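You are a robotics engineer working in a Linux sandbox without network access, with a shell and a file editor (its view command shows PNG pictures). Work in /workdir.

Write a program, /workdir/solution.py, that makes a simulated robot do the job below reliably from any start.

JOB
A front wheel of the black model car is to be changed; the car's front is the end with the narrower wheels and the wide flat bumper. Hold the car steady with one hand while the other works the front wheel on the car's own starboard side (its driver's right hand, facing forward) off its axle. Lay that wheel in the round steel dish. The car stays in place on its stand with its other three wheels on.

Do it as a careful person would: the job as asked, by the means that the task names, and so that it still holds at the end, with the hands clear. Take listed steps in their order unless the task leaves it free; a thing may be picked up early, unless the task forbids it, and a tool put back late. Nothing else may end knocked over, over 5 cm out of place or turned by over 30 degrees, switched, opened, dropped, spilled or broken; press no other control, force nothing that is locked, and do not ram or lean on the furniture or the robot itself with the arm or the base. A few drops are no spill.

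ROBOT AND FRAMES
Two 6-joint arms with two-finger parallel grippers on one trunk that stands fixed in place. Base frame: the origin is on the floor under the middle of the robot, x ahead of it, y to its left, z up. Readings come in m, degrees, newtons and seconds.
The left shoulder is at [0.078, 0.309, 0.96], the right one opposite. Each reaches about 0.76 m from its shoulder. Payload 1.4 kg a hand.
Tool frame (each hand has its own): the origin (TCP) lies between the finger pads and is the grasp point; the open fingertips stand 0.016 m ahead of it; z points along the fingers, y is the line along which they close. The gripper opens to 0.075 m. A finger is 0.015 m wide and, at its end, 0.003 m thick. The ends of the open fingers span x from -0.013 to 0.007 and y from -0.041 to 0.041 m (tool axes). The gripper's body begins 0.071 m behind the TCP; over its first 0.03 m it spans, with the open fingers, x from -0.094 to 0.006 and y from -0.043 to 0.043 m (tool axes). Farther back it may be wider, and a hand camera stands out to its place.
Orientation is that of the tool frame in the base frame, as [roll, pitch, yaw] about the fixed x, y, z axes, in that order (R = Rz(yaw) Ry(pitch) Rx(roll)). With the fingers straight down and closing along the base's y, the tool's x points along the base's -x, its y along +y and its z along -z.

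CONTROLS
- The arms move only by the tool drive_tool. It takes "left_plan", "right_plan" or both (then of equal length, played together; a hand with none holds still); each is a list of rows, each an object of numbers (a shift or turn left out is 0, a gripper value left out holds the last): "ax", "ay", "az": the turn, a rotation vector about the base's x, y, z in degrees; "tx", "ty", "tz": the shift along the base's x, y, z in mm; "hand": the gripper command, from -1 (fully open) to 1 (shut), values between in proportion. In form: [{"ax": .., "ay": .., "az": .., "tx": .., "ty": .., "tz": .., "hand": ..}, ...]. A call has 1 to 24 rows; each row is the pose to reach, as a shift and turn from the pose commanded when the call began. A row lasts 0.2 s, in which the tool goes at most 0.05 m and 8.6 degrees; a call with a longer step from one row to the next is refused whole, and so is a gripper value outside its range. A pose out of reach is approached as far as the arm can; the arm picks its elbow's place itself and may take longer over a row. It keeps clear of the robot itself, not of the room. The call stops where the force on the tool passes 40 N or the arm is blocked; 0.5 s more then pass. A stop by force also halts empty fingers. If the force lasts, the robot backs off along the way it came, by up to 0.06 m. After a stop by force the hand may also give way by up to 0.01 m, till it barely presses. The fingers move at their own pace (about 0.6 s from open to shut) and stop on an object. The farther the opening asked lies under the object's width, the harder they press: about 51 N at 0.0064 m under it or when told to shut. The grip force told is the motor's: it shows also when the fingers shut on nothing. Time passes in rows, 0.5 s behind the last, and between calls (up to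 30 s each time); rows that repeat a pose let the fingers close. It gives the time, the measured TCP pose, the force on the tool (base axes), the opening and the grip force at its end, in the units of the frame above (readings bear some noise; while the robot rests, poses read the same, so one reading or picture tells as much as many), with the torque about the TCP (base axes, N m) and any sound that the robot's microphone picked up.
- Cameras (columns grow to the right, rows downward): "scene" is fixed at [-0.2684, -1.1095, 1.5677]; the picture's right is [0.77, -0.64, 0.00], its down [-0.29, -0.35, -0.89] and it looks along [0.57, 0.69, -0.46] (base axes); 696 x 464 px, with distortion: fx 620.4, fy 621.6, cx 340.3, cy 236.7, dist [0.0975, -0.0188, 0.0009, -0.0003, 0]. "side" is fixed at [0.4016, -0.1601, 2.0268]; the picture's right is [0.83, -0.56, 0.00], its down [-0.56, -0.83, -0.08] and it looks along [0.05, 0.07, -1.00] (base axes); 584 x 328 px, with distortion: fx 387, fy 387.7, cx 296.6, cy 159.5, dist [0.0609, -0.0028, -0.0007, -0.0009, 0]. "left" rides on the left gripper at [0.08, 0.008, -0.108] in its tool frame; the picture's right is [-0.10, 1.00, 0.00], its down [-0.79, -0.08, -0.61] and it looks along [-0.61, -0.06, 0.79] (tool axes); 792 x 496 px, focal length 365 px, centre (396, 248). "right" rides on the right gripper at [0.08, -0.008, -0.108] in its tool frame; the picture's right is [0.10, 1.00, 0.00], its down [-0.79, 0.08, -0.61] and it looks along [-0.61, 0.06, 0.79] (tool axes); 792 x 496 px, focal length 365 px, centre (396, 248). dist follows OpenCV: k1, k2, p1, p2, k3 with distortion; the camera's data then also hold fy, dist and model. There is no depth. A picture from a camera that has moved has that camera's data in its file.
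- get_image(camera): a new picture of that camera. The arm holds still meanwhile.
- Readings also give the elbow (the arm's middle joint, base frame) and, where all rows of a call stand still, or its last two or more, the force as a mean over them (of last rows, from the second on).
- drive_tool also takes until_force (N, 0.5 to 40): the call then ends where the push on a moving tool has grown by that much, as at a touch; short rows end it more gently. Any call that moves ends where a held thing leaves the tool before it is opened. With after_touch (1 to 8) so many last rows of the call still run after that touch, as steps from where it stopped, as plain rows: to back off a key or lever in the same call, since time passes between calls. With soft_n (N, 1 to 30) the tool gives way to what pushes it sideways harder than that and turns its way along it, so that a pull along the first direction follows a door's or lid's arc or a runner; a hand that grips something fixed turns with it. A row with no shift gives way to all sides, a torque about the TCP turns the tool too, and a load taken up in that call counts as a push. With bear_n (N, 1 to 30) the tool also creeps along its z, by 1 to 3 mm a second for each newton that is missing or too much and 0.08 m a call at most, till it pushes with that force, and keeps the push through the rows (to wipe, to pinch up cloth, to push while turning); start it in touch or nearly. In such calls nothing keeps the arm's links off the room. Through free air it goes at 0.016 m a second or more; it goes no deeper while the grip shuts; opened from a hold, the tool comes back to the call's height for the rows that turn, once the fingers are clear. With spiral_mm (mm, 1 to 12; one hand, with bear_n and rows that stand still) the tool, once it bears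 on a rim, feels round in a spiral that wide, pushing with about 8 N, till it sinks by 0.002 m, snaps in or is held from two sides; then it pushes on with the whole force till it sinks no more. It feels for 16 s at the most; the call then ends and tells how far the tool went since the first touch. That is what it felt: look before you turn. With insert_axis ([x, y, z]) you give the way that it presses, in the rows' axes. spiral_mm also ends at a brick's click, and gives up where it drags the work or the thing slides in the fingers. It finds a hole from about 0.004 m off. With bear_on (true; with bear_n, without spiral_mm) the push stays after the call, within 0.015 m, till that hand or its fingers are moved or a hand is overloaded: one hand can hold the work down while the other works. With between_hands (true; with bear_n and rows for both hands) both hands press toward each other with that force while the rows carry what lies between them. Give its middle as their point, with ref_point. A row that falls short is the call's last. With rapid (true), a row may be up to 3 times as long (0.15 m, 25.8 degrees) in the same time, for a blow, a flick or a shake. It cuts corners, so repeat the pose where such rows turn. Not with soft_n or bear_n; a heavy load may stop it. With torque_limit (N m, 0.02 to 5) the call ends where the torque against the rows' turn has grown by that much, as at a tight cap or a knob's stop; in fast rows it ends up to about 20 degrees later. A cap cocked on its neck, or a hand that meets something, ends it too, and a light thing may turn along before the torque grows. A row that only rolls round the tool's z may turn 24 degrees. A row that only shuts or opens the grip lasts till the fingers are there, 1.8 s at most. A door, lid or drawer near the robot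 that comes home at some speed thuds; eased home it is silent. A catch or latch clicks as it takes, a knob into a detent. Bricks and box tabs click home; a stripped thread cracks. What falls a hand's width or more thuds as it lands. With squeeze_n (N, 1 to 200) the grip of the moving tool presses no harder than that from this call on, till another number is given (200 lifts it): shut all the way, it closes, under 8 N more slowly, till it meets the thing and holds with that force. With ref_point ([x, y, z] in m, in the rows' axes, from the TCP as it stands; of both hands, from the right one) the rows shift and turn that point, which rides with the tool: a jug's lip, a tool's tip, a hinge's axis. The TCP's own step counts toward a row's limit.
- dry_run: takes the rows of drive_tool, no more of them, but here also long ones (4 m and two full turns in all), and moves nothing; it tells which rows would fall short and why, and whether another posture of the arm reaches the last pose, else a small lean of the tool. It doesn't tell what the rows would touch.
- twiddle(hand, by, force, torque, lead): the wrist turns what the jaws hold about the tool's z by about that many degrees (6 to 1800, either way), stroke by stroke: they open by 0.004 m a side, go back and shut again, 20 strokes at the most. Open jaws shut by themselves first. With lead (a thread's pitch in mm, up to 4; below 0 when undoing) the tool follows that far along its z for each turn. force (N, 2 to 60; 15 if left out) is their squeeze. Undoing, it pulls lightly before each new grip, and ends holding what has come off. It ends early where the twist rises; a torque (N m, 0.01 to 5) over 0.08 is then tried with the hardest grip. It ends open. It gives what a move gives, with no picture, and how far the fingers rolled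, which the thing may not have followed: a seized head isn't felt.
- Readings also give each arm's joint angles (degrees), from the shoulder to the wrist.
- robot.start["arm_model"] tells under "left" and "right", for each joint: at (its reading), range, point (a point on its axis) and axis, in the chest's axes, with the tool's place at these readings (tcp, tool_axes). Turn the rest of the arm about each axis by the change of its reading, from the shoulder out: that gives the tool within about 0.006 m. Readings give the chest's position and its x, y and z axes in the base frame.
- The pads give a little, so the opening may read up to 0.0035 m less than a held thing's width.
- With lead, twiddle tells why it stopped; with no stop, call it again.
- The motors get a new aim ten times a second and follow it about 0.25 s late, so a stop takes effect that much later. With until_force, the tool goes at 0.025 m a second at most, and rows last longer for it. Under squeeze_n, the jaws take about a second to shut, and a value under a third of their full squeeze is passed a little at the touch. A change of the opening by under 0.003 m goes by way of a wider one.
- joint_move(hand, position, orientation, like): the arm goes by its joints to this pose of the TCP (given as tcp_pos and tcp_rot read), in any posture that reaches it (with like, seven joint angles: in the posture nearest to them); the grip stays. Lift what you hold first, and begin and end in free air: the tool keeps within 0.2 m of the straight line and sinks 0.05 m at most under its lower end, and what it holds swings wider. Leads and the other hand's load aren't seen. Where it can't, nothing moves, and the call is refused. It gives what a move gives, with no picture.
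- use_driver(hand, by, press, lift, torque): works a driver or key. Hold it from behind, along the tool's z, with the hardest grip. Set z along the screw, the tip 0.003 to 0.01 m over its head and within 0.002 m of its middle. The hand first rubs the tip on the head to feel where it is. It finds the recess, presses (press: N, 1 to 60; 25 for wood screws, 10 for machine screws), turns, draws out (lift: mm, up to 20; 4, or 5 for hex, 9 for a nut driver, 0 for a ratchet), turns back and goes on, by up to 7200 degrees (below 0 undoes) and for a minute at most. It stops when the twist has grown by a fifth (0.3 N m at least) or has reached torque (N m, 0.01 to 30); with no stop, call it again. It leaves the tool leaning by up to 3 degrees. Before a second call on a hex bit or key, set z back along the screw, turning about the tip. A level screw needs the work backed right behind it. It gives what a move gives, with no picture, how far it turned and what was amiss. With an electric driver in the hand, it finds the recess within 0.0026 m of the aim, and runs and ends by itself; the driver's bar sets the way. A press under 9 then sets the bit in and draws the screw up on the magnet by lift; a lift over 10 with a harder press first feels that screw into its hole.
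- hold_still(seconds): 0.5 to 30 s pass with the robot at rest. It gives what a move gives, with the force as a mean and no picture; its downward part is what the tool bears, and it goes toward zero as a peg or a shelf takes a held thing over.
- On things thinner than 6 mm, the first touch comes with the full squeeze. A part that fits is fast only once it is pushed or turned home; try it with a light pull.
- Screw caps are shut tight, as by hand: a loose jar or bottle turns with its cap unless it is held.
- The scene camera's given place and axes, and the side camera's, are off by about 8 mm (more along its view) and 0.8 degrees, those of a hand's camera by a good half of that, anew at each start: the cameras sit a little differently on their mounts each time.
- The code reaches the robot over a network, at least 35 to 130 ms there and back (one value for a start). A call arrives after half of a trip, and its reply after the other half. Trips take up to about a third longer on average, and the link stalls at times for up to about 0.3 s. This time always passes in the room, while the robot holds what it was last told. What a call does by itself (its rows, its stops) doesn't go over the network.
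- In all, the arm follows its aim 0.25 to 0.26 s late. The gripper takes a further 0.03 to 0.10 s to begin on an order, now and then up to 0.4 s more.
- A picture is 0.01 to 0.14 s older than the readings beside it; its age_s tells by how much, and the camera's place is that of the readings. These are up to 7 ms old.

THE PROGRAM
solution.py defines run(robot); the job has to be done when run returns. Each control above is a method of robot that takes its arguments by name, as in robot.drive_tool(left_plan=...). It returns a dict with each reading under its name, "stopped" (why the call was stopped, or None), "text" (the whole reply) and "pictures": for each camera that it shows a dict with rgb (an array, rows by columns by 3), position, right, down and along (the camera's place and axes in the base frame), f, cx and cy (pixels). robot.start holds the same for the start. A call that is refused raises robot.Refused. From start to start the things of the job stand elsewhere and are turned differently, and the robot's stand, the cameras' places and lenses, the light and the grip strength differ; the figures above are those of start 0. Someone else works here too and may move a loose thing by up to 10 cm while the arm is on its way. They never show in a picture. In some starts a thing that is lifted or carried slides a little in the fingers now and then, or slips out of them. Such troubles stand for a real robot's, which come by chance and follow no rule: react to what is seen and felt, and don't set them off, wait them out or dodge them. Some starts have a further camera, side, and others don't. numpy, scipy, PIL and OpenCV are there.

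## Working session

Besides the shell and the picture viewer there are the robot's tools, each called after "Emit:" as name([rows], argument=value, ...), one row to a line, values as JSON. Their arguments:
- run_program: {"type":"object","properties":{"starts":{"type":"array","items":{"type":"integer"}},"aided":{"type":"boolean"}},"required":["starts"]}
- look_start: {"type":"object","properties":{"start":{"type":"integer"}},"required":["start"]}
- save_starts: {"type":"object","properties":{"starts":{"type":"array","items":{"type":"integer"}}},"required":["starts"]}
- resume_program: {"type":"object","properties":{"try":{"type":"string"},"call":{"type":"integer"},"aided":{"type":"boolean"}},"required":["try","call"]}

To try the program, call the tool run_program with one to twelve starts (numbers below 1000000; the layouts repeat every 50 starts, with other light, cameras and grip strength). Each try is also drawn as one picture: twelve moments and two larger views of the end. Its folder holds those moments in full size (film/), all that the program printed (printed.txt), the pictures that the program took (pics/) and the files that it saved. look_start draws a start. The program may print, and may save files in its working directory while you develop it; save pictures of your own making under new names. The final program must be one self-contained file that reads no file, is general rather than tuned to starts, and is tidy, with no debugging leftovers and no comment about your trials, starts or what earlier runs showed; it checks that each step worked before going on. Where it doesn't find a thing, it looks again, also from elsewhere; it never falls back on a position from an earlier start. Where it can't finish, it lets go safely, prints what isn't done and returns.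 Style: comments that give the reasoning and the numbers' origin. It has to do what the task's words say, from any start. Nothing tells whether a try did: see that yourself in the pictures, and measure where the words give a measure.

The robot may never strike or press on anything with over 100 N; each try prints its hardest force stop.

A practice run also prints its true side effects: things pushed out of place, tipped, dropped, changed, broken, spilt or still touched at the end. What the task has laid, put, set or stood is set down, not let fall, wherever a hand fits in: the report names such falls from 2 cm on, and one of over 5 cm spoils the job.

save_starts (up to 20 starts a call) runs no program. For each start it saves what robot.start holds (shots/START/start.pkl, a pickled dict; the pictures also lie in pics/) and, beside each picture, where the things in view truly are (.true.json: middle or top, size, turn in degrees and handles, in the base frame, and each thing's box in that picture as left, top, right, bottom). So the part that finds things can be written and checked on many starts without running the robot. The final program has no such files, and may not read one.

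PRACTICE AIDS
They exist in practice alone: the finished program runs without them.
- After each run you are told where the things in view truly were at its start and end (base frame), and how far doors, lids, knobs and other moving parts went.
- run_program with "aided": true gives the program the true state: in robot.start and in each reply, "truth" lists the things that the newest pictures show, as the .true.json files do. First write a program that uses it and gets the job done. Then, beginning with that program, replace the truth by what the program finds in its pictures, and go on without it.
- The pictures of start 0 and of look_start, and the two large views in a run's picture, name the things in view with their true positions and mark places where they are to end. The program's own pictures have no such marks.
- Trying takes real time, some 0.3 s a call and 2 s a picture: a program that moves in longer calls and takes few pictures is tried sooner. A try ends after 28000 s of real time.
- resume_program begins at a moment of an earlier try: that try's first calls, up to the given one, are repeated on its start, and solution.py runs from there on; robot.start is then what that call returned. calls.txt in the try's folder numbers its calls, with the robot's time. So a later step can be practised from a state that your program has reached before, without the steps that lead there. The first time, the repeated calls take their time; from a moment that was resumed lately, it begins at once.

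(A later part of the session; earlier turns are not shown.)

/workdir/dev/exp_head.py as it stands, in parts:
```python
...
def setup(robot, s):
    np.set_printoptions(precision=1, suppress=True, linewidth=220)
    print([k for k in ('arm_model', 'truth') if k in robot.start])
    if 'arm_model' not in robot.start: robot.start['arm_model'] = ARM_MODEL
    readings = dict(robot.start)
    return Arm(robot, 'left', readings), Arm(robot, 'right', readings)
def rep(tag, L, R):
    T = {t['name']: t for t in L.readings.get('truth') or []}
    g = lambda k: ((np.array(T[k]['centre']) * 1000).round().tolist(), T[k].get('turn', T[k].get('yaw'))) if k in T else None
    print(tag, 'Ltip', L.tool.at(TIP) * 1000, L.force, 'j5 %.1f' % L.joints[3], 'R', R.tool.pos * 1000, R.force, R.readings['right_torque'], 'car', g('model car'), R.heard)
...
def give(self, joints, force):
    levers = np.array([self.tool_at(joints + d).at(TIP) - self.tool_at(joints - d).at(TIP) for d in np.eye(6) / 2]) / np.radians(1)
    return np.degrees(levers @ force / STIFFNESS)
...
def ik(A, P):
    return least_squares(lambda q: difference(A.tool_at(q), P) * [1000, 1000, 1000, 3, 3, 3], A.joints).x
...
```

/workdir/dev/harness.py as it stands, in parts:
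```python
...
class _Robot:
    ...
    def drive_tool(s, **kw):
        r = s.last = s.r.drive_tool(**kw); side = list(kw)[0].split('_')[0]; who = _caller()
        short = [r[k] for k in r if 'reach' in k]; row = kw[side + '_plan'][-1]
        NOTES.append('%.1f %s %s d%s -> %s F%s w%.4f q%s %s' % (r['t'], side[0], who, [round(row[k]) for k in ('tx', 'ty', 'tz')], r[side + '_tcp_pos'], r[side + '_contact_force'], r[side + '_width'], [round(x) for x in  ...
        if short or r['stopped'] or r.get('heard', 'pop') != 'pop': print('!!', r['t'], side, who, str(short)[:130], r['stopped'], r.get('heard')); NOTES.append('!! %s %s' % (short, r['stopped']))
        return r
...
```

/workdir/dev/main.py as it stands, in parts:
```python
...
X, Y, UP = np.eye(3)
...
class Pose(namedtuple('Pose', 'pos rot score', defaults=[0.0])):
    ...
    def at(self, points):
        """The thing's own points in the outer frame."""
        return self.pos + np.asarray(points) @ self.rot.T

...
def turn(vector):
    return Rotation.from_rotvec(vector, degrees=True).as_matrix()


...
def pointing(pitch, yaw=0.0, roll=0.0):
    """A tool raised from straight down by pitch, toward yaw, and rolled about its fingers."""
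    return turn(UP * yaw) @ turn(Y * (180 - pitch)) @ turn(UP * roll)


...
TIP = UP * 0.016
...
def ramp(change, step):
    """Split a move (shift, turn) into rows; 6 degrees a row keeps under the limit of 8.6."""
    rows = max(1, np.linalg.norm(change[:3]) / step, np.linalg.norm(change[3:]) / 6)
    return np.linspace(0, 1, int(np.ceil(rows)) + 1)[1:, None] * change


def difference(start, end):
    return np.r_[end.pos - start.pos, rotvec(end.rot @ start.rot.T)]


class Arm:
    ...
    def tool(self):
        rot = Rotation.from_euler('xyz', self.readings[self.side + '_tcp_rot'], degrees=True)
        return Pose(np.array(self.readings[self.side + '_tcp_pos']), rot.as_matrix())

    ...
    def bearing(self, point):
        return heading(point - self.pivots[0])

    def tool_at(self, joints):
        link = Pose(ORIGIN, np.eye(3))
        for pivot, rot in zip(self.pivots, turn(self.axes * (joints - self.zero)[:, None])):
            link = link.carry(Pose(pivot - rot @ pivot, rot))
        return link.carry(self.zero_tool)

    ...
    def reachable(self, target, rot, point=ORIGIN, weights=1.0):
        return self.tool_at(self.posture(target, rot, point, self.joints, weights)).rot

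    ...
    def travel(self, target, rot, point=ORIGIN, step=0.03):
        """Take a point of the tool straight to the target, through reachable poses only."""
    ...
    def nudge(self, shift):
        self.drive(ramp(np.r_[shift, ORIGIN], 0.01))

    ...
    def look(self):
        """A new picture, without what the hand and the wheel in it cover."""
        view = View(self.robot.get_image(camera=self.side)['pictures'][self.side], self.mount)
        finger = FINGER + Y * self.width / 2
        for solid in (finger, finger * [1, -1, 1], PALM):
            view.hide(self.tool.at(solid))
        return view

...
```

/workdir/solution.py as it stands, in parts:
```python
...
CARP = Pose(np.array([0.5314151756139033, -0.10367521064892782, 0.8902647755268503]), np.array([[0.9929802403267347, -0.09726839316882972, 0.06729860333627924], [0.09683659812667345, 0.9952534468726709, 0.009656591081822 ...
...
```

```bash
cd /workdir; sed -n 420,715p dev/main.py
```

```text
        offset = np.linalg.lstsq(across, misses, rcond=None)[0]
        # One shift of the camera puts both rays through their tips only if both are right.
        if np.linalg.norm(across @ offset - misses) < 0.002 and np.linalg.norm(offset) < 0.035:
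            arm.mount = offset @ view.axes
            return
    raise Setback(f'the {arm.side} camera cannot make out its fingertips')


def believed(fit, least, name):
    if fit.score < least:
        raise Setback(f'{name} is not to be seen')
    return fit


def find_car(arm):
    fits = []
    for lookout in CAR_LOOKOUTS:
        arm.stand_by(*lookout)
        fits.append(spot_car(arm.look()))
        if fits[-1].score > 0.43:  # more than a car fitted back to front can score
            break
    return believed(likeliest(fits), CAR_SEEN, 'the car')


def find_dish(arm, height):
    """Search the bench for a rim at about this height. Returns the dish and the picture."""
    for y, yaw in DISH_LOOKOUTS:
        arm.stand_by(y, yaw)
        view = arm.look()
        ahead = np.r_[arm.tool.pos[:2], height] + turn(UP * yaw) @ X * 0.27
        dish = view.search(DISH, Pose(ahead, np.eye(3)), (0.22, 0.28, 0.045), (2, 2, 0))
        if dish.score > DISH_SEEN:
            return dish, view
    raise Setback('the dish is not to be seen')


# ------------------------------------------------------- taking the wheel off

def face_wheel(arm, wheel):
    """Bring the open hand before the wheel. Returns the wheel and the hand's orientation."""
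    axle = wheel.rot @ X
    # Nearly along the axle, and twisted about it so that the hand's body leans away
    # from the other hand.
    rot = turn(axle * 24) @ pointing(76, heading(axle))
    # The gap of 6 cm to the fingertips covers the error of a look from afar.
    before = wheel.pos - axle * 0.092
    for place in (before + UP * 0.13, before):
        arm.travel(place, rot)
        arm.way_out.append(Pose(place, rot))
    found = believed(arm.look().search(WHEEL, wheel, 0.05, 2), WHEEL_SEEN, 'the wheel')
    arm.way_out[-1] = Pose(found.pos - axle * 0.07, rot)
    arm.settle(found.pos - axle * 0.06, rot, 0.003)
    found = arm.look().refine(WHEEL, wheel._replace(pos=found.pos), 0.005, 2)
    return wheel._replace(pos=believed(found, WHEEL_SEEN, 'the wheel').pos), rot


def touch_deck(arm, car):
    """Rest the shut fingertips on the front deck. Returns the car as this hand sees it."""
    # As steep as reach allows; the roll keeps the camera off the battery and the other hand.
    rot = pointing(24, arm.bearing(car.at(DECK)), 53)
    rot = arm.reachable(car.at(DECK) + UP * 0.02, rot, TIP)
    arm.grip(SHUT)
    for back, above, span in ((0.09, 0.04, 0.04), (0.025, 0.025, 0.015)):
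        arm.travel(car.at(DECK) - rot @ UP * back + UP * above, rot, TIP)
        arm.way_out.append(Pose(arm.tool.pos + UP * 0.02, rot))
        car = believed(arm.look().search(NOSE, car, span, 3), CAR_SEEN, 'the car')
    arm.travel(car.at(DECK) + UP * 0.015, rot, TIP, 0.01)
    arm.travel(car.at(DECK) - UP * 0.003, rot, TIP, 0.005)
    return press_deck(arm, car, -UP * 5)


def press_deck(arm, car, force):
    """Push, and make sure that it is the deck that bears the fingertips. Returns the car."""
    arm.press(force)
    car = believed(arm.look().search(CHASSIS, car, 0.012, 2), CAR_SEEN, 'the car')
    # The plate's extent, and the height of the fittings on it.
    miss = (arm.tool.at(TIP) - car.at(DECK + UP * 0.006)) @ car.rot
    if np.any(np.abs(miss) > (0.03, 0.022, 0.016)):
        raise Setback('the left hand does not rest on the deck')
    return car


def grip_wheel(arm, model, wheel, rot, approach):
    """Slide the jaws over the tyre by sight and shut them. Returns the wheel in the hand."""
    first_seen = wheel.pos
    # At 40 mm from the wheel's middle the fingertips are just short of the tyre. At 11 mm
    # they overlap it by 22 mm: a firm hold, but too little to wedge between open jaws.
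    for back in (0.04, 0.025, 0.011):
        for _ in range(3):
            arm.settle(wheel.pos - approach * back, rot, 0.0015)
            found = believed(arm.look().refine(model, wheel, 0.004, 2), WHEEL_SEEN, 'the wheel')
            wheel = wheel._replace(pos=found.pos)
            if (wheel.pos - first_seen) @ approach > 0.012:
                raise Setback('a finger pushes the wheel ahead of it')
            miss = np.abs((wheel.pos - approach * back - arm.tool.pos) @ rot)
            if np.all(miss < (0.005, 0.0018, 0.004)):
                break
        if np.any(miss > (0.009, 0.004, 0.008)):
            raise Setback('the jaws cannot be lined up with the wheel')
    arm.grip(SHUT)
    if not grips_tyre(arm):
        raise Setback('the jaws did not close on the tyre')
    return arm.tool.relate(wheel)


def grips_tyre(arm):
    return abs(arm.width - 2 * WHEEL_RADIUS) < 0.0045


def pull_wheel(right, left, car, axle):
    """Pull in small steps, of about 7 N each, till the wheel pops out of its seat."""
    start = right.tool
    for _ in range(7):
        right.nudge(-axle * 0.005)
        if 'pop' in right.heard:
            return
        pulled = (start.pos - right.tool.pos) @ axle
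        if pulled > 0.015:
            break
    # Without the sound, the wheel is off only if the car stayed behind.
    now = left.look().search(CHASSIS, car, 0.02, 2)
    if now.score < CAR_SEEN or pulled - (car.pos - now.pos) @ axle < 0.01:
        right.settle(start.pos, start.rot, 0.003)
        raise Setback('the wheel did not come off its axle')


def take_wheel_off(left, right, car):
    """Leaves the wheel in the right hand, just off the axle, and the left hand on the car."""
    right.stand_by(car.pos[1] - 0.06, 25, 33)
    seen = believed(right.look().search(CAR, car, 0.06, 3), CAR_SEEN, 'the car')
    # The car stands level; the mean of two cameras' headings is better than either.
    level = turn(UP * heading((car.rot + seen.rot) @ X))
    axle = level @ X
    if axle @ X < 0.7:
        raise Setback("the car's starboard side is turned away from the robot")
    wheel, rot = face_wheel(right, Pose(seen.pos, level))
    car = touch_deck(left, car)
    held = grip_wheel(right, WHEEL, wheel, rot, axle)
    # The firm push comes last, as the robot would keep the right hand away from a command
    # that lies so deep. It slants against the pull, by less than the tips' friction holds.
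    car = press_deck(left, car, level @ [4.5, -1.5, -15])
    # The axle reaches through the wheel's whole width; then up, over the bumper.
    clear = right.tool.pos - axle * 0.047 + UP * 0.003
    pull_wheel(right, left, car, axle)
    right.held = held
    right.way_out = [Pose(clear + UP * 0.05, rot), Pose(clear, rot)]
    right.travel(clear, right.tool.rot, step=0.01)
    right.way_out.pop()


# ------------------------------------------------------ laying it in the dish

def look_past_wheel(arm):
    """A picture with the held wheel hidden. Follows the wheel if it has slid in the jaws."""
    if not grips_tyre(arm):
        raise Setback('the wheel slipped out of the jaws')
    view = arm.look()
    wheel = view.refine(WHEEL, arm.tool.carry(arm.held), 0.004, 6)
    if wheel.score > WHEEL_IN_HAND:
        arm.held = arm.tool.relate(wheel)
    view.hide(arm.tool.carry(arm.held).at(TYRE * 1.05))
    return view


def underside(rot):
    """From the middle of a wheel that is turned so, down to its lowest point."""
    upright = abs(rot[2, 0])
    return WHEEL_HALF * upright + WHEEL_RADIUS * np.sqrt(max(0, 1 - upright ** 2))


def bring_over(arm, spot, clearance, step=0.03):
    """Hold the wheel as flat as reach allows, with its lowest point so far over the spot."""
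    axis = arm.held.rot @ X
    flat = Rotation.align_vectors([UP], [axis])[0].as_matrix()
    # The hand's slant to the axle adds to the reach when its body leans toward the robot.
    roll = -100 if axis[0] < 0 else 0
    wish = pointing(0, arm.bearing(spot), roll) @ flat
    rot = arm.reachable(spot + UP * (clearance + 0.025), wish, arm.held.pos, (1, 1, 0.15))
    lying = rot @ arm.held.rot
    # A slanting wheel tips forward from its low edge when it is let go; allow for that.
    tipping = lying @ X * [1, 1, 0] * WHEEL_HALF
    arm.travel(spot - tipping + UP * (clearance + underside(lying)), rot, arm.held.pos, step)


def follow_dish(arm, dish):
    """Carry the wheel over the dish, which someone may have moved. Returns the dish."""
    lookouts = [ORIGIN, Y * 0.1, -Y * 0.08, -X * 0.08]
    # A long move overshoots a little, so it is aimed short of the end of the arm's reach.
    bring_over(arm, dish.pos - turn(UP * arm.bearing(dish.pos)) @ X * 0.015, 0.035)
    for _ in range(8):
        guess = Pose(dish.pos, np.eye(3))
        found = look_past_wheel(arm).search(DISH, guess, (0.14, 0.14, 0.035), (2, 2, 0))
        if found.score > DISH_SEEN:
            dish = found
            if np.linalg.norm((arm.tool.at(arm.held.pos) - dish.pos)[:2]) < 0.04:
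                return dish
            bring_over(arm, dish.pos, 0.03)
        elif lookouts:
            bring_over(arm, dish.pos + lookouts.pop(0), 0.1)
    raise Setback('the dish is not to be seen')


def set_down(arm, floor):
    """Lower the wheel till it rests at about this height, let go and draw the hand off."""
    start = arm.tool.pos[2]
    for step in range(1, 16):
        before = arm.tool.pos[2]
        arm.nudge(-UP * 0.005)
        wheel = arm.tool.carry(arm.held)
        height = wheel.pos[2] - underside(wheel.rot) - floor
        lag = step * 0.005 - (start - arm.tool.pos[2])
        halted = before - arm.tool.pos[2] < 0.0013
        # Friction alone lets the hand trail by up to 15 mm; beyond that it is borne.
        if (halted and height < 0.006) or height < -0.005 or lag > 0.017:
            break
    held, arm.held = arm.held, None
    # The lag is added, so that the hand truly rises and does not drag the wheel sideways.
    away = arm.tool.pos - arm.tool.rot @ UP * 0.04 + UP * (0.015 + max(lag, 0))
    arm.way_out = [Pose(away + UP * 0.04 - X * 0.03, arm.tool.rot)]
    arm.grip(OPEN)
    arm.travel(away, arm.tool.rot, step=0.01)
    if arm.look().refine(WHEEL, arm.tool.carry(held), 0.003, 10).score > WHEEL_IN_HAND:
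        arm.held = held
        arm.grip(SHUT)
        raise Setback('the wheel stuck between the open jaws')


def lay_in_dish(arm, dish):
    dish = follow_dish(arm, dish)
    # First to just over the rim, then to just over the floor.
    for clearance in (DISH_DEPTH + 0.012, 0.015):
        bring_over(arm, dish.pos - UP * DISH_DEPTH, clearance, 0.01)
        arm.way_out = [Pose(arm.tool.pos + UP * 0.05, arm.tool.rot)]
        found = look_past_wheel(arm).search(DISH, dish, 0.02, (2, 2, 0))
        dish = believed(found, DISH_SEEN, 'the dish')
    bring_over(arm, dish.pos - UP * DISH_DEPTH, 0.006, 0.006)
    set_down(arm, dish.pos[2] - DISH_DEPTH)


def wheel_in_dish(view, dish):
    middle = dish.pos + UP * (WHEEL_HALF - DISH_DEPTH)
    view.search(WHEEL, Pose(middle, LYING), (0.03, 0.03, 0.008), (6, 6, 0))
    return view.search(LOOSE_WHEEL, Pose(middle, LYING), (0.03, 0.03, 0.008), (6, 6, 0))


# ------------------------------------------------------------------- the job

class Job:
    def __init__(self, robot):
        readings = dict(robot.start)
        self.left, self.right = Arm(robot, 'left', readings), Arm(robot, 'right', readings)
        self.car = self.dish = None

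    def attempt(self):
        """Go on from wherever the wheel is now, till it is seen lying in the dish."""
        left, right = self.left, self.right
        if right.held is None:
            self.fetch_wheel()
        lay_in_dish(right, self.dish)
        self.withdraw()
        self.dish, view = find_dish(right, self.dish.pos[2])
        believed(wheel_in_dish(view, self.dish), WHEEL_SEEN, 'the wheel in the dish')

    def fetch_wheel(self):
        left, right = self.left, self.right
        if self.car is None:
            calibrate(left, 0.2)
            calibrate(right, -0.2)
        self.car = find_car(left)
        self.dish, _ = find_dish(right, self.car.pos[2])
        take_wheel_off(left, right, self.car)
        self.withdraw()

    def withdraw(self):
        """Take both hands back into free air; the right one keeps a wheel that is off."""
        if self.right.held is None or not grips_tyre(self.right):
            self.right.held = None
            self.right.grip(OPEN)
            self.right.back_out()
        self.left.back_out()
        self.right.back_out()
        self.left.grip(OPEN)


def run(robot):
    job = Job(robot)
    for _ in range(2):
        try:
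            job.withdraw()
            job.attempt()
            print('Done')
            break
        except Setback as why:
            print('Setback:', why)
    job.withdraw()
    find_car(job.left)
```

```bash
cd /workdir; cat dev/harness.py; echo -------; cat dev/exp_head.py; echo ------; cat dev/exp_191.py; echo -----; cat dev/exp1.py; echo ----; cat dev/ed.py; echo ---; cat dev/see.py
```

```text
# ---- development harness
import pickle, sys, traceback
_run = run
LOG, NOTES = [], []
_NAMES = {id(v): k for k, v in dict(WHEEL=WHEEL, LOOSE_WHEEL=LOOSE_WHEEL, CAR=CAR, NOSE=NOSE, CHASSIS=CHASSIS, DISH=DISH).items()}
def _caller():
    f = sys._getframe(2); names = []
    while f and f.f_code.co_name != 'run': names.append(f.f_code.co_name); f = f.f_back
    return '/'.join(n for n in names[::-1] if n not in ('drive', 'look', '_wrapped', '<listcomp>', '<lambda>', 'attempt', 'fetch_wheel', 'take_wheel_off'))
class _Robot:
    def __init__(s, r): s.r, s.start, s.Refused, s.last, s.T = r, r.start, r.Refused, r.start, {}
    def drive_tool(s, **kw):
        r = s.last = s.r.drive_tool(**kw); side = list(kw)[0].split('_')[0]; who = _caller()
        short = [r[k] for k in r if 'reach' in k]; row = kw[side + '_plan'][-1]
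        NOTES.append('%.1f %s %s d%s -> %s F%s w%.4f q%s %s' % (r['t'], side[0], who, [round(row[k]) for k in ('tx', 'ty', 'tz')], r[side + '_tcp_pos'], r[side + '_contact_force'], r[side + '_width'], [round(x) for x in r[side + '_joint angles']], r.get('heard', '')))
        if short or r['stopped'] or r.get('heard', 'pop') != 'pop': print('!!', r['t'], side, who, str(short)[:130], r['stopped'], r.get('heard')); NOTES.append('!! %s %s' % (short, r['stopped']))
        return r
    def get_image(s, camera):
        r = s.r.get_image(camera=camera); pic = dict(r['pictures'][camera])
        pic['png'] = cv2.imencode('.jpg', np.asarray(pic.pop('rgb')), [cv2.IMWRITE_JPEG_QUALITY, 97, cv2.IMWRITE_JPEG_SAMPLING_FACTOR, cv2.IMWRITE_JPEG_SAMPLING_FACTOR_444])[1]
        LOG.append(dict(tag=_caller(), cam=camera, pic=pic, fits=[], state={k: v for k, v in s.last.items() if k not in ('pictures', 'text', 'truth', 'arm_model')}, truth=r.get('truth')))
        return r
_depth = [0]
def _spy(name):
    inner = getattr(View, name)
    def _wrapped(self, model, pose, *a):
        _depth[0] += 1; out = inner(self, model, pose, *a); _depth[0] -= 1
        if not _depth[0]:
            LOG[-1]['mount'] = (self.pos - LOG[-1]['pic']['position']) @ self.axes
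            LOG[-1]['fits'].append((_NAMES.get(id(model)), tuple(pose), tuple(out), name, a))
            NOTES.append('    #%d %s %s %s %.2f d%s r%s' % (len(LOG) - 1, LOG[-1]['tag'], _NAMES.get(id(model)), out.pos.round(4), out.score, ((out.pos - pose.pos) * 1000).round(), rotvec(out.rot).round(1)))
        return out
    setattr(View, name, _wrapped)
_spy('refine'); _spy('search')
def run(robot):
    np.set_printoptions(precision=4, suppress=True)
    try: _run(_Robot(robot))
    finally:
        pickle.dump(LOG, open('log.pkl', 'wb')); open('notes.txt', 'w').write('\n'.join(NOTES) + '\n')
-------

import pickle
def setup(robot, s):
    np.set_printoptions(precision=1, suppress=True, linewidth=220)
    print([k for k in ('arm_model', 'truth') if k in robot.start])
    if 'arm_model' not in robot.start: robot.start['arm_model'] = ARM_MODEL
    readings = dict(robot.start)
    return Arm(robot, 'left', readings), Arm(robot, 'right', readings)
def rep(tag, L, R):
    T = {t['name']: t for t in L.readings.get('truth') or []}
    g = lambda k: ((np.array(T[k]['centre']) * 1000).round().tolist(), T[k].get('turn', T[k].get('yaw'))) if k in T else None
    print(tag, 'Ltip', L.tool.at(TIP) * 1000, L.force, 'j5 %.1f' % L.joints[3], 'R', R.tool.pos * 1000, R.force, R.readings['right_torque'], 'car', g('model car'), R.heard)
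ARM_MODEL = {"left": {"at": [39.86, 8.38, 0.0, 87.86, 83.81, 89.62, 39.64], "range": [[-148.0, 173.0], [-88.0, 118.0], [0.0, 0.0], [2.0, 175.0], [-88.0, 88.0], [2.0, 178.0], [-118.0, 118.0]], "point": [[0.06, 0.3, -0.0409], [0.0753, 0.2872, 0.0], [0.0753, 0.2872, 0.0], [0.1049, 0.2625, 0.2612], [0.2969, 0.1022, 0.2942], [0.3271, 0.077, 0.2201], [0.2966, 0.1021, 0.1849]], "axis": [[0.0, 0.0, -1.0], [0.6409, 0.7676, 0.0], [0.0, 0.0, 0.0], [0.6409, 0.7676, 0.0], [0.6409, 0.7676, 0.0], [0.7676, -0.6409, -0.0011], [0.0051, 0.0044, 1.0]], "slides": [False, False, False, False, False, False, False], "tcp": [0.252, 0.1017, 0.0541], "tool_axes": [[-1.0, 0.0038, 0.0051], [0.0037, 1.0, -0.0044], [-0.0051, -0.0044, -1.0]]}, "right": {"at": [27.81, 10.4, 0.0, 85.64, 84.1, 89.6, 27.63], "range": [[-148.0, 173.0], [-88.0, 118.0], [0.0, 0.0], [2.0, 175.0], [-88.0, 88.0], [2.0, 178.0], [-118.0, 118.0]], "point": [[0.06, -0.3, -0.0409], [0.0777, -0.2906, 0.0], [0.0777, -0.2906, 0.0], [0.1198, -0.2684, 0.2597], [0.3409, -0.1518, 0.2936], [0.3757, -0.1335, 0.2195], [0.3406, -0.1517, 0.1843]], "axis": [[0.0, 0.0, 1.0], [-0.4666, 0.8845, 0.0], [0.0, 0.0, 0.0], [-0.4666, 0.8845, 0.0], [-0.4666, 0.8845, 0.0], [-0.8845, -0.4666, 0.0025], [-0.0055, 0.0051, -1.0]], "slides": [False, False, False, False, False, False, False], "tcp": [0.2958, -0.1512, 0.0535], "tool_axes": [[-1.0, -0.0032, 0.0055], [-0.0032, 1.0, 0.0051], [-0.0055, 0.0051, -1.0]]}}
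def give(self, joints, force):
    levers = np.array([self.tool_at(joints + d).at(TIP) - self.tool_at(joints - d).at(TIP) for d in np.eye(6) / 2]) / np.radians(1)
    return np.degrees(levers @ force / STIFFNESS)
_drive = Arm.drive
def _tracked(self, changes, **hand):
    try: _drive(self, changes, **hand)
    except Setback:
        self.cmd = self.tool; raise
    c = getattr(self, 'cmd', self.tool); self.cmd = Pose(c.pos + changes[-1][:3], turn(changes[-1][3:]) @ c.rot)
Arm.drive = _tracked
def ik(A, P):
    return least_squares(lambda q: difference(A.tool_at(q), P) * [1000, 1000, 1000, 3, 3, 3], A.joints).x
def err(A): return (ik(A, A.cmd) - ik(A, A.tool))[:5]
------
CARP = Pose(np.array([0.5314151756139033, -0.10367521064892782, 0.8902647755268503]), np.array([[0.9929802403267347, -0.09726839316882972, 0.06729860333627924], [0.09683659812667345, 0.9952534468726709, 0.009656591081822834], [-0.06791844803816578, -0.003071836327403775, 0.9976861471613537]]))
MOUNT = np.array([0.00041176020254064745, 0.0061989032801996954, 0.005294256698758606])
RMOUNT = np.array([-0.0035171841104110783, -0.0006481950317205485, 0.013640637463930905])
WP = np.array([0.5372057605359608, -0.0988374931317179, 0.8941855108709014])
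-----
def run(robot):
    L, R = setup(robot, 41); car = CARP; L.low[2] = 35
    R.nudge(-X * 0.05)
    where = lambda: ((L.tool.at(TIP) - car.pos) @ car.rot * 1000).round(1)
    for k, (slant, Ns) in enumerate(((0, (12,)), (0.2, (4, 6, 7, 8, 9, 10, 11, 12, 13)), (0.45, (6, 9, 11, 13, 15, 17, 19)), (0.45, (15, 17, 19)))):
        spot = car.at([0.076, 0.033, 0.021]); rot = L.reachable(spot + UP * 0.01, pointing(24, L.bearing(spot), 50), TIP)
        L.travel(spot + UP * 0.025, rot, TIP, 0.015)
        if k: print('air', err(L), L.force)
        L.travel(spot + UP * 0.012, rot, TIP, 0.01)
        if k: print('air', err(L), L.force)
        L.travel(spot - UP * 0.004, rot, TIP, 0.005); q = ik(L, L.tool)
        if k: print('touch', where(), q, err(L), L.force)
        f = turn(UP * -22) @ [slant, 0, -1]
        for N in Ns:
            g = give(L, q, f * N); why = ''; goal = L.tool_at(q + g); before = ik(L, L.tool)
            try: L.drive(ramp(difference(L.cmd, goal), 0.012))
            except Setback as w: why = 'BLOCKED would be %s' % (q + g - before)[:5]
            print(slant, N, where(), 'err', err(L), L.force, why)
            if why: break
        L.drive(ramp(difference(L.cmd, Pose(L.tool.pos + [-0.01, 0.007, 0.04], L.tool.rot)), 0.015)); print('up', err(L), L.force)
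    rep('end', L, R)
----
class Ed:
    def __init__(s,p='/workdir/dev/main.py'): s.p=p; s.s=open(p).read()
    def rep(s,a,b):
        assert s.s.count(a)==1,(s.s.count(a),a); s.s=s.s.replace(a,b)
    def between(s,a,b,new):
        i=s.s.index(a); j=s.s.index(b,i) if b else len(s.s); s.s=s.s[:i]+new+s.s[j:]
    def save(s): open(s.p,'w').write(s.s)
---
import sys,pickle,glob; sys.path.insert(0,'/workdir/dev')
import main as M
from main import *
from show import sheet
def load(pat):
    for d in sorted(glob.glob('/workdir/runs/'+pat)):
        try: yield d.split('/')[-1],pickle.load(open(d+'/log.pkl','rb'))
        except FileNotFoundError: pass
def tool(e):
    s,c=e['state'],e['cam']; return Pose(np.array(s[c+'_tcp_pos']),Rotation.from_euler('xyz',s[c+'_tcp_rot'],degrees=True).as_matrix())
def view(e):
    v=View(dict(e['pic'],rgb=cv2.imdecode(e['pic']['png'],1)),e.get('mount',ORIGIN)); v.rgb=cv2.imdecode(e['pic']['png'],1)
    if e['cam'] in ('left','right'):
        f=FINGER+Y*e['state'][e['cam']+'_width']/2
        for s in (f,f*[1,-1,1],PALM): v.hide(tool(e).at(s))
    return v
def truth(e,name):
    return [t for t in e['truth'] or [] if t['name']==name]
def draw(v,fits):
    im=(255*(v.rgb/255.)**0.7).astype(np.uint8)
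    for name,pose,col in fits:
        for c,_,n in getattr(M,name):
            for u in v.project(pose.at(v.outline(c,pose,max(n,40))[0])):
                if np.abs(u).max()<2000: cv2.circle(im,tuple((u*16).astype(int).tolist()),18,col,-1,cv2.LINE_AA,4)
    return im
if __name__=='__main__':
    ims=[]
    for a in sys.argv[3:]:
        pat,which=a.split(':')
        for n,L in load(pat):
            for i,e in enumerate(L):
                if str(i) in which.split(',') or any(w in e['tag'] for w in which.split(',') if not w.isdigit()):
                    ims.append(('%s #%d %s'%(n,i,' '.join('%.2f'%f[2][2] for f in e['fits'][-3:])),draw(view(e),[(f[0],Pose(*f[2]),(0,255,255)) for f in e['fits'] if f[0]])[:400,100:700]))
    sheet(ims,'/workdir/pics/m1.png',int(sys.argv[1]),float(sys.argv[2]))
```

```bash
cd /workdir; cat > dev/exp1.py <<'EOF'
def raw(A, changes, **kw):
    rows = [dict(zip(('tx', 'ty', 'tz', 'ax', 'ay', 'az'), np.r_[c[:3] * 1000, c[3:]].tolist())) for c in changes]
    r = A.robot.drive_tool(**{A.side + '_plan': rows}, **kw); A.readings.update(r)
    extra = {k: v for k, v in r.items() if not k.startswith(('left_', 'right_', 'chest')) and k not in ('text', 'truth', 'pictures', 't')}
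    return extra
def run(robot):
    L, R = setup(robot, 41); car = CARP; L.low[2] = 37
    R.nudge(-X * 0.05)
    where = lambda: ((L.tool.at(TIP) - car.pos) @ car.rot * 1000).round(1)
    for k, (slant, N, bear, still) in enumerate(((0.3, 14, 10, 2), (0.3, 14, 14, 8), (0.3, 8, 14, 16), (0.15, 16, 14, 2))):
        spot = car.at([0.08, 0.030, 0.021]); rot = L.reachable(spot + UP * 0.01, pointing(24, L.bearing(spot), 50), TIP)
        L.travel(spot + UP * 0.025, rot, TIP, 0.015)
        L.travel(spot + UP * 0.012, rot, TIP, 0.01)
        L.travel(spot - UP * 0.004, rot, TIP, 0.005); q = ik(L, L.tool)
        print('touch', where(), q, L.force)
        f = turn(UP * -22) @ [slant, 0, -1]
        g = give(L, q, f * N); d = difference(L.tool_at(q), L.tool_at(q + g))
        rows = list(ramp(d, 0.02)); rows += [rows[-1]] * still
        ex = raw(L, rows[:24], bear_n=bear, bear_on=True, insert_axis=[0, 0, -1])
        print(slant, N, bear, 'give', g, d * [1000, 1000, 1000, 1, 1, 1], where(), L.force, ex)
        R.nudge(-X * 0.002); print('  after right move', where(), L.force, ik(L, L.tool))
        ex = raw(L, ramp(-d, 0.02)); print('  unlean', where(), L.force, ex)
        ex = raw(L, ramp(np.r_[-0.01, 0.007, 0.04, 0, 0, 0], 0.02)); print('  up', where(), L.force, ex)
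    rep('end', L, R)
EOF
cat dev/main.py dev/exp_head.py dev/exp_191.py dev/exp1.py > solution.py
```

```text
(no output)
```

Emit:
resume_program(try="020_start191", call=22, aided=true)

```text
start 191: the program ran to its end; ended at 82 s after 29 calls; force stops 0; side effects: none; picture: runs/025_start191/film.png
truly, at the start (base frame, m): model car middle [0.634, 0.019, 0.936], turned -90.0 degrees; right front axle middle [0.522, -0.098, 0.896], turned to -0.0 degrees (shut 0.0, open 360.0); steel parts dish middle [0.655, -0.466, 0.871], turned 108.0 degrees; right rear axle middle [0.508, 0.194, 0.901], turned to -0.0 degrees (shut 0.0, open 360.0); rear wheel middle [0.512, 0.194, 0.901], turned -86.0 degrees; right rear battery strap middle [0.543, 0.083, 0.896], turned -90.0 degrees; pack A connector middle [0.543, 0.034, 0.907], turned to -0.0 degrees (shut 0.0, open 40.0); spur gear middle [0.568, 0.151, 0.906], turned to 0.0 degrees (shut 0.0, open 360.0); battery pack middle [0.538, 0.048, 0.9], turned -87.0 degrees; pinion gear middle [0.573, 0.118, 0.91], turned to -0.0 degrees (shut 0.0, open 360.0); right battery plug middle [0.544, 0.01, 0.907], turned 3.0 degrees; front wheel middle [0.528, -0.097, 0.896], turned -86.0 degrees; red battery lead middle [0.544, -0.021, 0.908]; right front battery strap middle [0.549, -0.01, 0.895], turned -90.0 degrees; right steering knuckle middle [0.534, -0.097, 0.896], turned to 0.0 degrees (shut -14.0, open 14.0); black battery lead middle [0.55, -0.021, 0.909]
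truly, at the end (base frame, m): model car middle [0.637, 0.018, 0.936], turned -89.0 degrees; right front axle middle [0.527, -0.102, 0.896], turned to 0.0 degrees (shut 0.0, open 360.0); steel parts dish middle [0.655, -0.466, 0.871], turned 108.0 degrees; front wheel middle [0.533, -0.101, 0.896], turned -85.0 degrees; right steering knuckle middle [0.538, -0.101, 0.896], turned to 0.0 degrees (shut -14.0, open 14.0); left body post middle [0.682, -0.141, 0.909], turned to 0.0 degrees (shut -90.0, open 90.0); right body post middle [0.591, -0.148, 0.909], turned to -0.0 degrees (shut -90.0, open 90.0); body clip middle [0.587, -0.149, 0.914], turned -64.0 degrees; car power switch middle [0.593, -0.016, 0.915], slid to 0.0 (shut 0.0, open 0.004); red battery lead middle [0.547, -0.025, 0.908]; black battery lead middle [0.553, -0.025, 0.909]; right front battery strap middle [0.551, -0.014, 0.895], turned -89.0 degrees; left steering knuckle middle [0.73, -0.084, 0.896], turned to 0.0 degrees (shut -14.0, open 14.0); right battery plug middle [0.547, 0.006, 0.907], turned 5.0 degrees; front wheel middle [0.735, -0.084, 0.896], turned 95.0 degrees; pliers middle [0.546, -0.227, 0.857], turned -153.0 degrees
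truly, parts that move: right front axle turns from 0 (shut) to 360 (open) degrees: -0 at the start, -0 to -0 on the way, 0 at the end; right rear axle turns from 0 (shut) to 360 (open) degrees: -0 at the start, -0 to -0 on the way, -0 at the end; pack A connector turns from 0 (shut) to 40 (open) degrees: -0 at the start, -0 to -0 on the way, -0 at the end; spur gear turns from 0 (shut) to 360 (open) degrees: 0 at the start, 0 to 0 on the way, 0 at the end; pinion gear turns from 0 (shut) to 360 (open) degrees: -0 at the start, -0 to -0 on the way, -0 at the end; right steering knuckle turns from -14 (shut) to 14 (open) degrees: 0 at the start, 0 to 0 on the way, 0 at the end; car power switch slides from 0 (shut) to 4 (open) mm: 0 at the start, 0 to 0 on the way, 0 at the end; right body post turns from -90 (shut) to 90 (open) degrees: -0 at the start, -0 to -0 on the way, -0 at the end
allow a turn about the tool's z of": [60.0, 0.0], 'stops so far': 2}
  up [111.3  -1.2 134.6] [-3.2  2.1 -1.1] {'stopped': None, 'left hand out of reach, approached as far as the arm can': 'row 3 (row 3: the arm is stretched; short by 0.007 m and 0.0 degrees)', "left joints allow a turn about the tool's z of": [0.0, 0.0], 'stops so far': 2}
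touch [80.9 28.1 21.2] [ 36.7  60.2  39.9  35.2  90.4 -49.8] [-5.6  4.4  1.5]
0.3 8 14 give [-0.2  3.6  2.1  4.7 -0.8  0.7] [-22.9  16.9 -63.5   5.3   8.9   0.2] [101.2  14.7  25.4] [ 5.2 -4.2  0.2] {'stopped': 'stopped in row 20 (left hand): the arm was blocked (hand on something outside); the commanded pose is now the measured one', "left joints allow a turn about the tool's z of": [60.0, -170.0], 'stops so far': 3, 'stopped in row 20 (left hand)': 'the arm was blocked (hand on something outside); the commanded pose is now the measured one'}
  after right move [100.8  15.1  24.8] [ 1.9 -2.5  1.1] [ 36.7  60.7  42.9  25.   91.3 -50.5]
  unlean [115.8   0.3  74.4] [-3.9  2.2 -1.2] {'stopped': None, "left joints allow a turn about the tool's z of": [60.0, -30.0], 'stops so far': 3}
  up [105.6   5.3 112.1] [ 9.6 -7.   0.3] {'stopped': None, "left joints allow a turn about the tool's z of": [60.0, -10.0], 'stops so far': 3}
touch [80.3 28.8 22. ] [ 36.8  59.8  40.5  35.   90.4 -50.1] [ 7.7 -6.3  1.4]
0.15 16 14 give [-0.2  7.2  4.4 12.  -2.   1.8] [ -64.1   42.4 -126.1   12.    20.6    0.6] [101.1  15.4  23.3] [-7.3  6.  -1. ] {'stopped': 'stopped in row 10 (left hand): the arm was blocked (hand on something outside); the commanded pose is now the measured one', "left joints allow a turn about the tool's z of": [60.0, -80.0], 'stops so far': 4, 'stopped in row 10 (left hand)': 'the arm was blocked (hand on something outside); the commanded pose is now the measured one'}
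  after right move [99.9 16.4 22.4] [-7.   5.4 -1.4] [ 36.7  61.6  41.   27.2  91.3 -50.9]
  unlean [126.5 -12.4 115.8] [-4.   3.   0.6] {'stopped': None, 'left hand out of reach, approached as far as the arm can': 'row 6 (row 6: the arm is stretched; short by 0.02 m and 3.0 degrees)', "left joints allow a turn about the tool's z of": [10.0, 0.0], 'stops so far': 4}
  up [111.7  -2.1 166.1] [-3.   2.   2.7] {'stopped': None, "left joints allow a turn about the tool's z of": [60.0, 0.0], 'stops so far': 4}
end Ltip [ 653.7  -93.4 1048.4] [-3.   2.   2.7] j5 34.3 R [ 426.5 -101.   884. ] [ 2.7  0.5 -1.2] [0.01, 0.04, 0.05] car ([637.0, 18.0, 936.0], -89.0)
```

```bash
cd /workdir; cut -c1-330 runs/025_start191/printed.txt | head -12; sed -n 38,56p runs/020_start191/calls.txt | cut -c1-150; grep -h -A9 "press_deck/press" runs/019_start104/notes.txt | tail -14 | cut -c1-200;  grep -h "pull_wheel" runs/019_start*/notes.txt runs/020_start97/notes.txt | cut -c1-200
```

```text
['arm_model', 'truth']
touch [80.8 27.7 21.4] [ 36.8  60.3  39.7  35.3  90.5 -49.8] [-7.5  5.8  0.7]
0.3 14 10 give [-0.4  6.3  3.6  8.2 -1.5  1.2] [ -44.1   32.2 -107.     9.2   15.6    0.5] [98.  18.7 22.3] [ 2.7 -2.   1.3] {'stopped': 'stopped in row 9 (left hand): the arm was blocked (hand on something outside); the commanded pose is now the measured one', "left joints allow a turn about the tool's z of": [60.0, -170.0], 's
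  after right move [97.9 18.6 22.6] [ 2.2 -1.   1.2] [ 36.6  61.9  39.7  29.3  91.1 -50.6]
  unlean [121.7  -9.3 120.1] [ 0.6 -0.9  0.5] {'stopped': None, 'left hand out of reach, approached as far as the arm can': 'row 7 (row 7: the arm is stretched; short by 0.019 m and 2.0 degrees)', "left joints allow a turn about the tool's z of": [60.0, 0.0], 'stops so far': 1}
  up [113.3  -2.7 137.1] [ 3.  -1.2 -1.9] {'stopped': None, 'left hand out of reach, approached as far as the arm can': 'row 3 (row 3: the arm is stretched; short by 0.007 m and 0.0 degrees)', "left joints allow a turn about the tool's z of": [0.0, 0.0], 'stops so far': 1}
touch [81.3 26.5 22. ] [ 36.8  60.4  39.4  35.2  90.4 -50. ] [ 1.1 -0.2  2.3]
0.3 14 14 give [-0.4  6.3  3.6  8.2 -1.4  1.2] [ -44.2   32.4 -107.6    9.3   15.7    0.5] [99.4 17.2 22.1] [-0.4 -0.6  0.1] {'stopped': 'stopped in row 15 (left hand): the arm was blocked (hand on something outside); the commanded pose is now the measured one', "left joints allow a turn about the tool's z of": [60.0, -170.0], '
  after right move [99.3 17.1 22.4] [-0.5  0.3 -0.2] [ 36.6  62.1  39.6  28.6  91.3 -50.5]
  unlean [121.3  -8.6 104.7] [-0.2  0.1  1. ] {'stopped': None, 'left hand out of reach, approached as far as the arm can': 'row 6 (row 6: the arm is stretched; short by 0.01 m and 1.0 degrees)', "left joints allow a turn about the tool's z of": [60.0, 0.0], 'stops so far': 2}
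  up [111.3  -1.2 134.6] [-3.2  2.1 -1.1] {'stopped': None, 'left hand out of reach, approached as far as the arm can': 'row 3 (row 3: the arm is stretched; short by 0.007 m and 0.0 degrees)', "left joints allow a turn about the tool's z of": [0.0, 0.0], 'stops so far': 2}
touch [80.9 28.1 21.2] [ 36.7  60.2  39.9  35.2  90.4 -49.8] [-5.6  4.4  1.5]
38 47.5 s drive_tool
39 48.2 s drive_tool
40 48.3 s get_image
41 49.4 s drive_tool
42 49.4 s get_image
43 50.9 s drive_tool
44 51.9 s drive_tool
45 51.9 s get_image
46 53.2 s drive_tool
47 54.0 s drive_tool
48 54.7 s drive_tool
49 55.5 s drive_tool
50 56.2 s drive_tool
51 56.2 s get_image
52 58.1 s drive_tool
53 58.9 s drive_tool
54 59.6 s drive_tool
55 60.4 s drive_tool
56 61.7 s drive_tool
    #11 grip_wheel WHEEL [ 0.527  -0.0446  0.9103] 0.65 d[-0. -0. -1.] r[ 1.  -1.2  2.8]
46.3 r grip_wheel/settle/travel d[13, 0, -1] -> [0.5137, -0.0454, 0.9091] F[-3.8, -2.0, 1.6] w0.0750 q[35, 27, 0, 127, -49, 117, 31] 
47.0 r grip_wheel/settle/nudge d[2, 0, 1] -> [0.5153, -0.0453, 0.9091] F[-3.4, -0.9, 1.5] w0.0750 q[35, 27, 0, 127, -49, 116, 31] 
--
50.3 l press_deck/press d[-10, 18, -56] -> [0.6225, -0.0134, 0.917] F[-8.8, 3.5, 14.1] w0.0000 q[32, 60, 0, 40, 38, 91, -53] 
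!! ['row 5 (row 5: the arm would meet the other arm; short by 0.008 m and 1.0 degrees)'] None
    #13 press_deck CHASSIS [ 0.5348 -0.0531  0.8861] 0.40 d[-0.  6.  0.] r[0.7 2.7 5.4]
52.0 r pull_wheel/nudge d[-5, 0, 0] -> [0.5147, -0.0431, 0.91] F[3.0, 2.2, -0.4] w0.0687 q[35, 27, 0, 126, -49, 116, 31] 
52.8 r pull_wheel/nudge d[-5, 0, 0] -> [0.5141, -0.0424, 0.9101] F[9.1, 5.7, -0.5] w0.0687 q[36, 27, 0, 127, -49, 117, 31] 
53.5 r pull_wheel/nudge d[-5, 0, 0] -> [0.5068, -0.0438, 0.9082] F[5.3, 2.2, 0.6] w0.0687 q[36, 26, 0, 128, -50, 117, 31] pop
55.0 r travel d[-38, -2, 4] -> [0.4659, -0.0514, 0.902] F[4.2, 2.2, -0.1] w0.0687 q[39, 21, 0, 137, -50, 121, 32] 
57.6 l withdraw/back_out/press d[30, -28, 101] -> [0.6261, -0.0158, 0.9214] F[-2.4, 1.2, 0.1] w0.0000 q[33, 60, 0, 40, 37, 91, -53] 
59.1 l withdraw/back_out/travel d[-26, 16, 58] -> [0.5935, 0.0022, 0.9659] F[-7.0, 3.6, -3.2] w0.0000 q[33, 52, 0, 41, 47, 91, -52] 
60.8 l withdraw/back_out/travel d[-32, 24, 69] -> [0.563, 0.0246, 1.0332] F[7.3, -5.2, 2.3] w0.0000 q[32, 41, 0, 46, 52, 91, -52] 
52.0 r pull_wheel/nudge d[-5, 0, 0] -> [0.5147, -0.0431, 0.91] F[3.0, 2.2, -0.4] w0.0687 q[35, 27, 0, 126, -49, 116, 31] 
52.8 r pull_wheel/nudge d[-5, 0, 0] -> [0.5141, -0.0424, 0.9101] F[9.1, 5.7, -0.5] w0.0687 q[36, 27, 0, 127, -49, 117, 31] 
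53.5 r pull_wheel/nudge d[-5, 0, 0] -> [0.5068, -0.0438, 0.9082] F[5.3, 2.2, 0.6] w0.0687 q[36, 26, 0, 128, -50, 117, 31] pop
51.0 r pull_wheel/nudge d[-5, 0, 0] -> [0.5205, 0.0041, 0.9058] F[7.9, 4.7, -0.2] w0.0687 q[40, 32, 0, 118, -45, 121, 32] 
51.8 r pull_wheel/nudge d[-5, 0, 0] -> [0.5177, 0.0037, 0.9047] F[1.3, -0.1, 0.4] w0.0687 q[41, 32, 0, 118, -46, 122, 32] pop
59.0 r pull_wheel/nudge d[-5, 0, 0] -> [0.4241, -0.0981, 0.8993] F[5.5, 1.1, -0.7] w0.0686 q[37, 13, 0, 153, -63, 117, 31] 
59.8 r pull_wheel/nudge d[-5, 0, 0] -> [0.4239, -0.0981, 0.8995] F[11.9, 3.4, -0.9] w0.0686 q[37, 13, 0, 153, -63, 117, 31] 
60.8 r pull_wheel/nudge d[-5, 0, 0] -> [0.413, -0.0992, 0.8964] F[2.0, 0.5, 1.9] w0.0686 q[38, 12, 0, 155, -63, 118, 31] pop
48.5 r pull_wheel/nudge d[-5, 0, 0] -> [0.4626, 0.0088, 0.9175] F[2.7, 2.3, -0.3] w0.0690 q[47, 25, 0, 126, -45, 130, 36] 
49.2 r pull_wheel/nudge d[-5, 0, 0] -> [0.4622, 0.009, 0.9178] F[8.7, 5.1, 0.3] w0.0690 q[48, 25, 0, 127, -45, 130, 36] 
49.9 r pull_wheel/nudge d[-5, 0, 0] -> [0.4537, 0.0074, 0.9159] F[4.1, 3.0, 0.3] w0.0690 q[48, 24, 0, 128, -45, 131, 36] pop
50.7 r pull_wheel/nudge d[-5, 0, 0] -> [0.4145, 0.0074, 0.9142] F[2.3, 0.4, 0.6] w0.0684 q[52, 20, 0, 136, -48, 133, 37] 
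51.5 r pull_wheel/nudge d[-5, 0, 0] -> [0.414, 0.0077, 0.9144] F[8.0, 3.3, -0.6] w0.0684 q[52, 19, 0, 136, -48, 133, 37] 
52.3 r pull_wheel/nudge d[-5, 0, 0] -> [0.4055, 0.0072, 0.9131] F[3.3, 2.0, 0.0] w0.0684 q[54, 19, 0, 137, -48, 134, 37] pop
60.5 r pull_wheel/nudge d[-5, 0, 0] -> [0.5206, -0.0468, 0.9027] F[4.7, 1.8, 0.9] w0.0686 q[34, 29, 0, 126, -52, 114, 30] 
61.4 r pull_wheel/nudge d[-5, 0, 0] -> [0.5198, -0.0462, 0.9029] F[10.8, 5.6, -0.3] w0.0686 q[34, 29, 0, 127, -52, 114, 31] 
62.2 r pull_wheel/nudge d[-5, 0, 0] -> [0.5178, -0.0463, 0.9032] F[14.3, 5.7, 0.5] w0.0686 q[34, 29, 0, 127, -53, 114, 31] 
63.0 r pull_wheel/nudge d[-5, 0, 0] -> [0.5051, -0.0486, 0.8991] F[2.1, 1.3, -0.8] w0.0686 q[35, 27, 0, 130, -53, 115, 31] pop
```

```bash
cd /workdir; cat > dev/exp1.py <<'EOF'
def rows_of(changes): return [dict(zip(('tx', 'ty', 'tz', 'ax', 'ay', 'az'), np.r_[c[:3] * 1000, c[3:]].tolist())) for c in changes]
def both(L, l, r, **kw):
    r = L.robot.drive_tool(left_plan=rows_of(l), right_plan=rows_of(r), **kw); L.readings.update(r)
    return {k: v for k, v in r.items() if not k.startswith(('left_', 'right_', 'chest')) and 'allow' not in k and k not in ('text', 'truth', 'pictures')}
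def run(robot):
    L, R = setup(robot, 41); car = CARP
    where = lambda: ((L.tool.at(TIP) - car.pos) @ car.rot * 1000).round(1)
    rep('start', L, R); print(where())
    q = L.joints; level = turn(UP * 3.6); axle = level @ X
    lean = lambda f: difference(L.tool_at(q), L.tool_at(q + give(L, q, f)))
    d = lean(level @ [5, -1.5, -15]) - lean(-UP * 5); print(d * [1000, 1000, 1000, 1, 1, 1])
    i = np.arange(1, 21)
    push = np.interp(i, [0, 6, 15, 20], [0, 1, 1, 0]); pull = np.interp(i, [6, 13], [0, 1])
    print(both(L, push[:, None] * d, pull[:, None] * np.r_[-axle * 0.025, 0, 0, 0]))
    rep('end', L, R); print(where())
    L.look(); R.look()
EOF
cat dev/main.py dev/exp_head.py dev/exp_191.py dev/exp1.py > solution.py
```

```text
(no output)
```

Emit:
resume_program(try="020_start191", call=43, aided=true)

```text
start 191: the program ran to its end; ended at 56 s after 3 calls; force stops 0; side effects: car is still touched; wheel front right is still touched; picture: runs/026_start191/film.png
truly, at the start (base frame, m): model car middle [0.634, 0.019, 0.936], turned -90.0 degrees; right front axle middle [0.522, -0.098, 0.896], turned to -0.0 degrees (shut 0.0, open 360.0); steel parts dish middle [0.655, -0.466, 0.871], turned 108.0 degrees; right rear axle middle [0.508, 0.194, 0.901], turned to -0.0 degrees (shut 0.0, open 360.0); rear wheel middle [0.512, 0.194, 0.901], turned -86.0 degrees; right rear battery strap middle [0.543, 0.083, 0.896], turned -90.0 degrees; pack A connector middle [0.543, 0.034, 0.907], turned to -0.0 degrees (shut 0.0, open 40.0); spur gear middle [0.568, 0.151, 0.906], turned to 0.0 degrees (shut 0.0, open 360.0); battery pack middle [0.538, 0.048, 0.9], turned -87.0 degrees; pinion gear middle [0.573, 0.118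, 0.91], turned to -0.0 degrees (shut 0.0, open 360.0); right battery plug middle [0.544, 0.01, 0.907], turned 3.0 degrees; front wheel middle [0.528, -0.097, 0.896], turned -86.0 degrees; red battery lead middle [0.544, -0.021, 0.908]; right front battery strap middle [0.549, -0.01, 0.895], turned -90.0 degrees; right steering knuckle middle [0.534, -0.097, 0.896], turned to 0.0 degrees (shut -14.0, open 14.0); black battery lead middle [0.55, -0.021, 0.909]
truly, at the end (base frame, m): model car middle [0.628, 0.016, 0.936], turned -93.0 degrees; right front axle middle [0.509, -0.096, 0.896], turned to -3.5 degrees (shut 0.0, open 360.0); steel parts dish middle [0.655, -0.466, 0.871], turned 108.0 degrees; front wheel middle [0.515, -0.095, 0.896], turned -83.0 degrees; right steering knuckle middle [0.521, -0.094, 0.896], turned to 7.0 degrees (shut -14.0, open 14.0); car power switch middle [0.581, -0.014, 0.915], slid to 0.0 (shut 0.0, open 0.004); body clip middle [0.565, -0.146, 0.914], turned -68.0 degrees; right body post middle [0.57, -0.145, 0.909], turned to -0.0 degrees (shut -90.0, open 90.0); red battery lead middle [0.536, -0.019, 0.907]; black battery lead middle [0.542, -0.02, 0.909]; left body post middle [0.661, -0.146, 0.909], turned to 0.0 degrees (shut -90.0, open 90.0); right front battery strap middle [0.541, -0.009, 0.895], turned -93.0 degrees; left steering knuckle middle [0.713, -0.093, 0.896], turned to 7.0 degrees (shut -14.0, open 14.0); front wheel middle [0.718, -0.092, 0.896], turned 97.0 degrees; car stand middle [0.621, 0.018, 0.863], turned -90.0 degrees; left front battery strap middle [0.704, -0.003, 0.895], turned -93.0 degrees
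truly, parts that move: right front axle turns from 0 (shut) to 360 (open) degrees: -0 at the start, -3.5 to -0 on the way, -3.5 at the end; right rear axle turns from 0 (shut) to 360 (open) degrees: -0 at the start, -0 to -0 on the way, -0 at the end; pack A connector turns from 0 (shut) to 40 (open) degrees: -0 at the start, -0 to -0 on the way, -0 at the end; spur gear turns from 0 (shut) to 360 (open) degrees: 0 at the start, 0 to 0 on the way, 0 at the end; pinion gear turns from 0 (shut) to 360 (open) degrees: -0 at the start, -0 to -0 on the way, -0 at the end; right steering knuckle turns from -14 (shut) to 14 (open) degrees: 0 at the start, 0 to 7 on the way, 7 at the end; car power switch slides from 0 (shut) to 4 (open) mm: 0 at the start, 0 to 0 on the way, 0 at the end; right body post turns from -90 (shut) to 90 (open) degrees: -0 at the start, -0 to -0 on the way, -0 at the end
['arm_model', 'truth']
start Ltip [629.9 -74.1 903.5] [-0.8  1.4  4.9] j5 29.3 R [526.1 -99.9 894.7] [-3.6 -1.3  0.5] [0.08, -0.06, -0.05] car ([634.0, 19.0, 936.0], -90.0) 
[99.8 19.8 20.1]
[-26.7  30.5 -73.    6.5   9.9   1.3]
{'stopped': None, 't': 55.5}
end Ltip [637.6 -74.4 903. ] [-1.7  2.   4.3] j5 27.0 R [512.  -96.2 895.1] [11.1  4.7  0. ] [-0.14, 0.3, -0.07] car ([628.0, 16.0, 936.0], -93.0) 
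[107.4  18.8  20.2]
```

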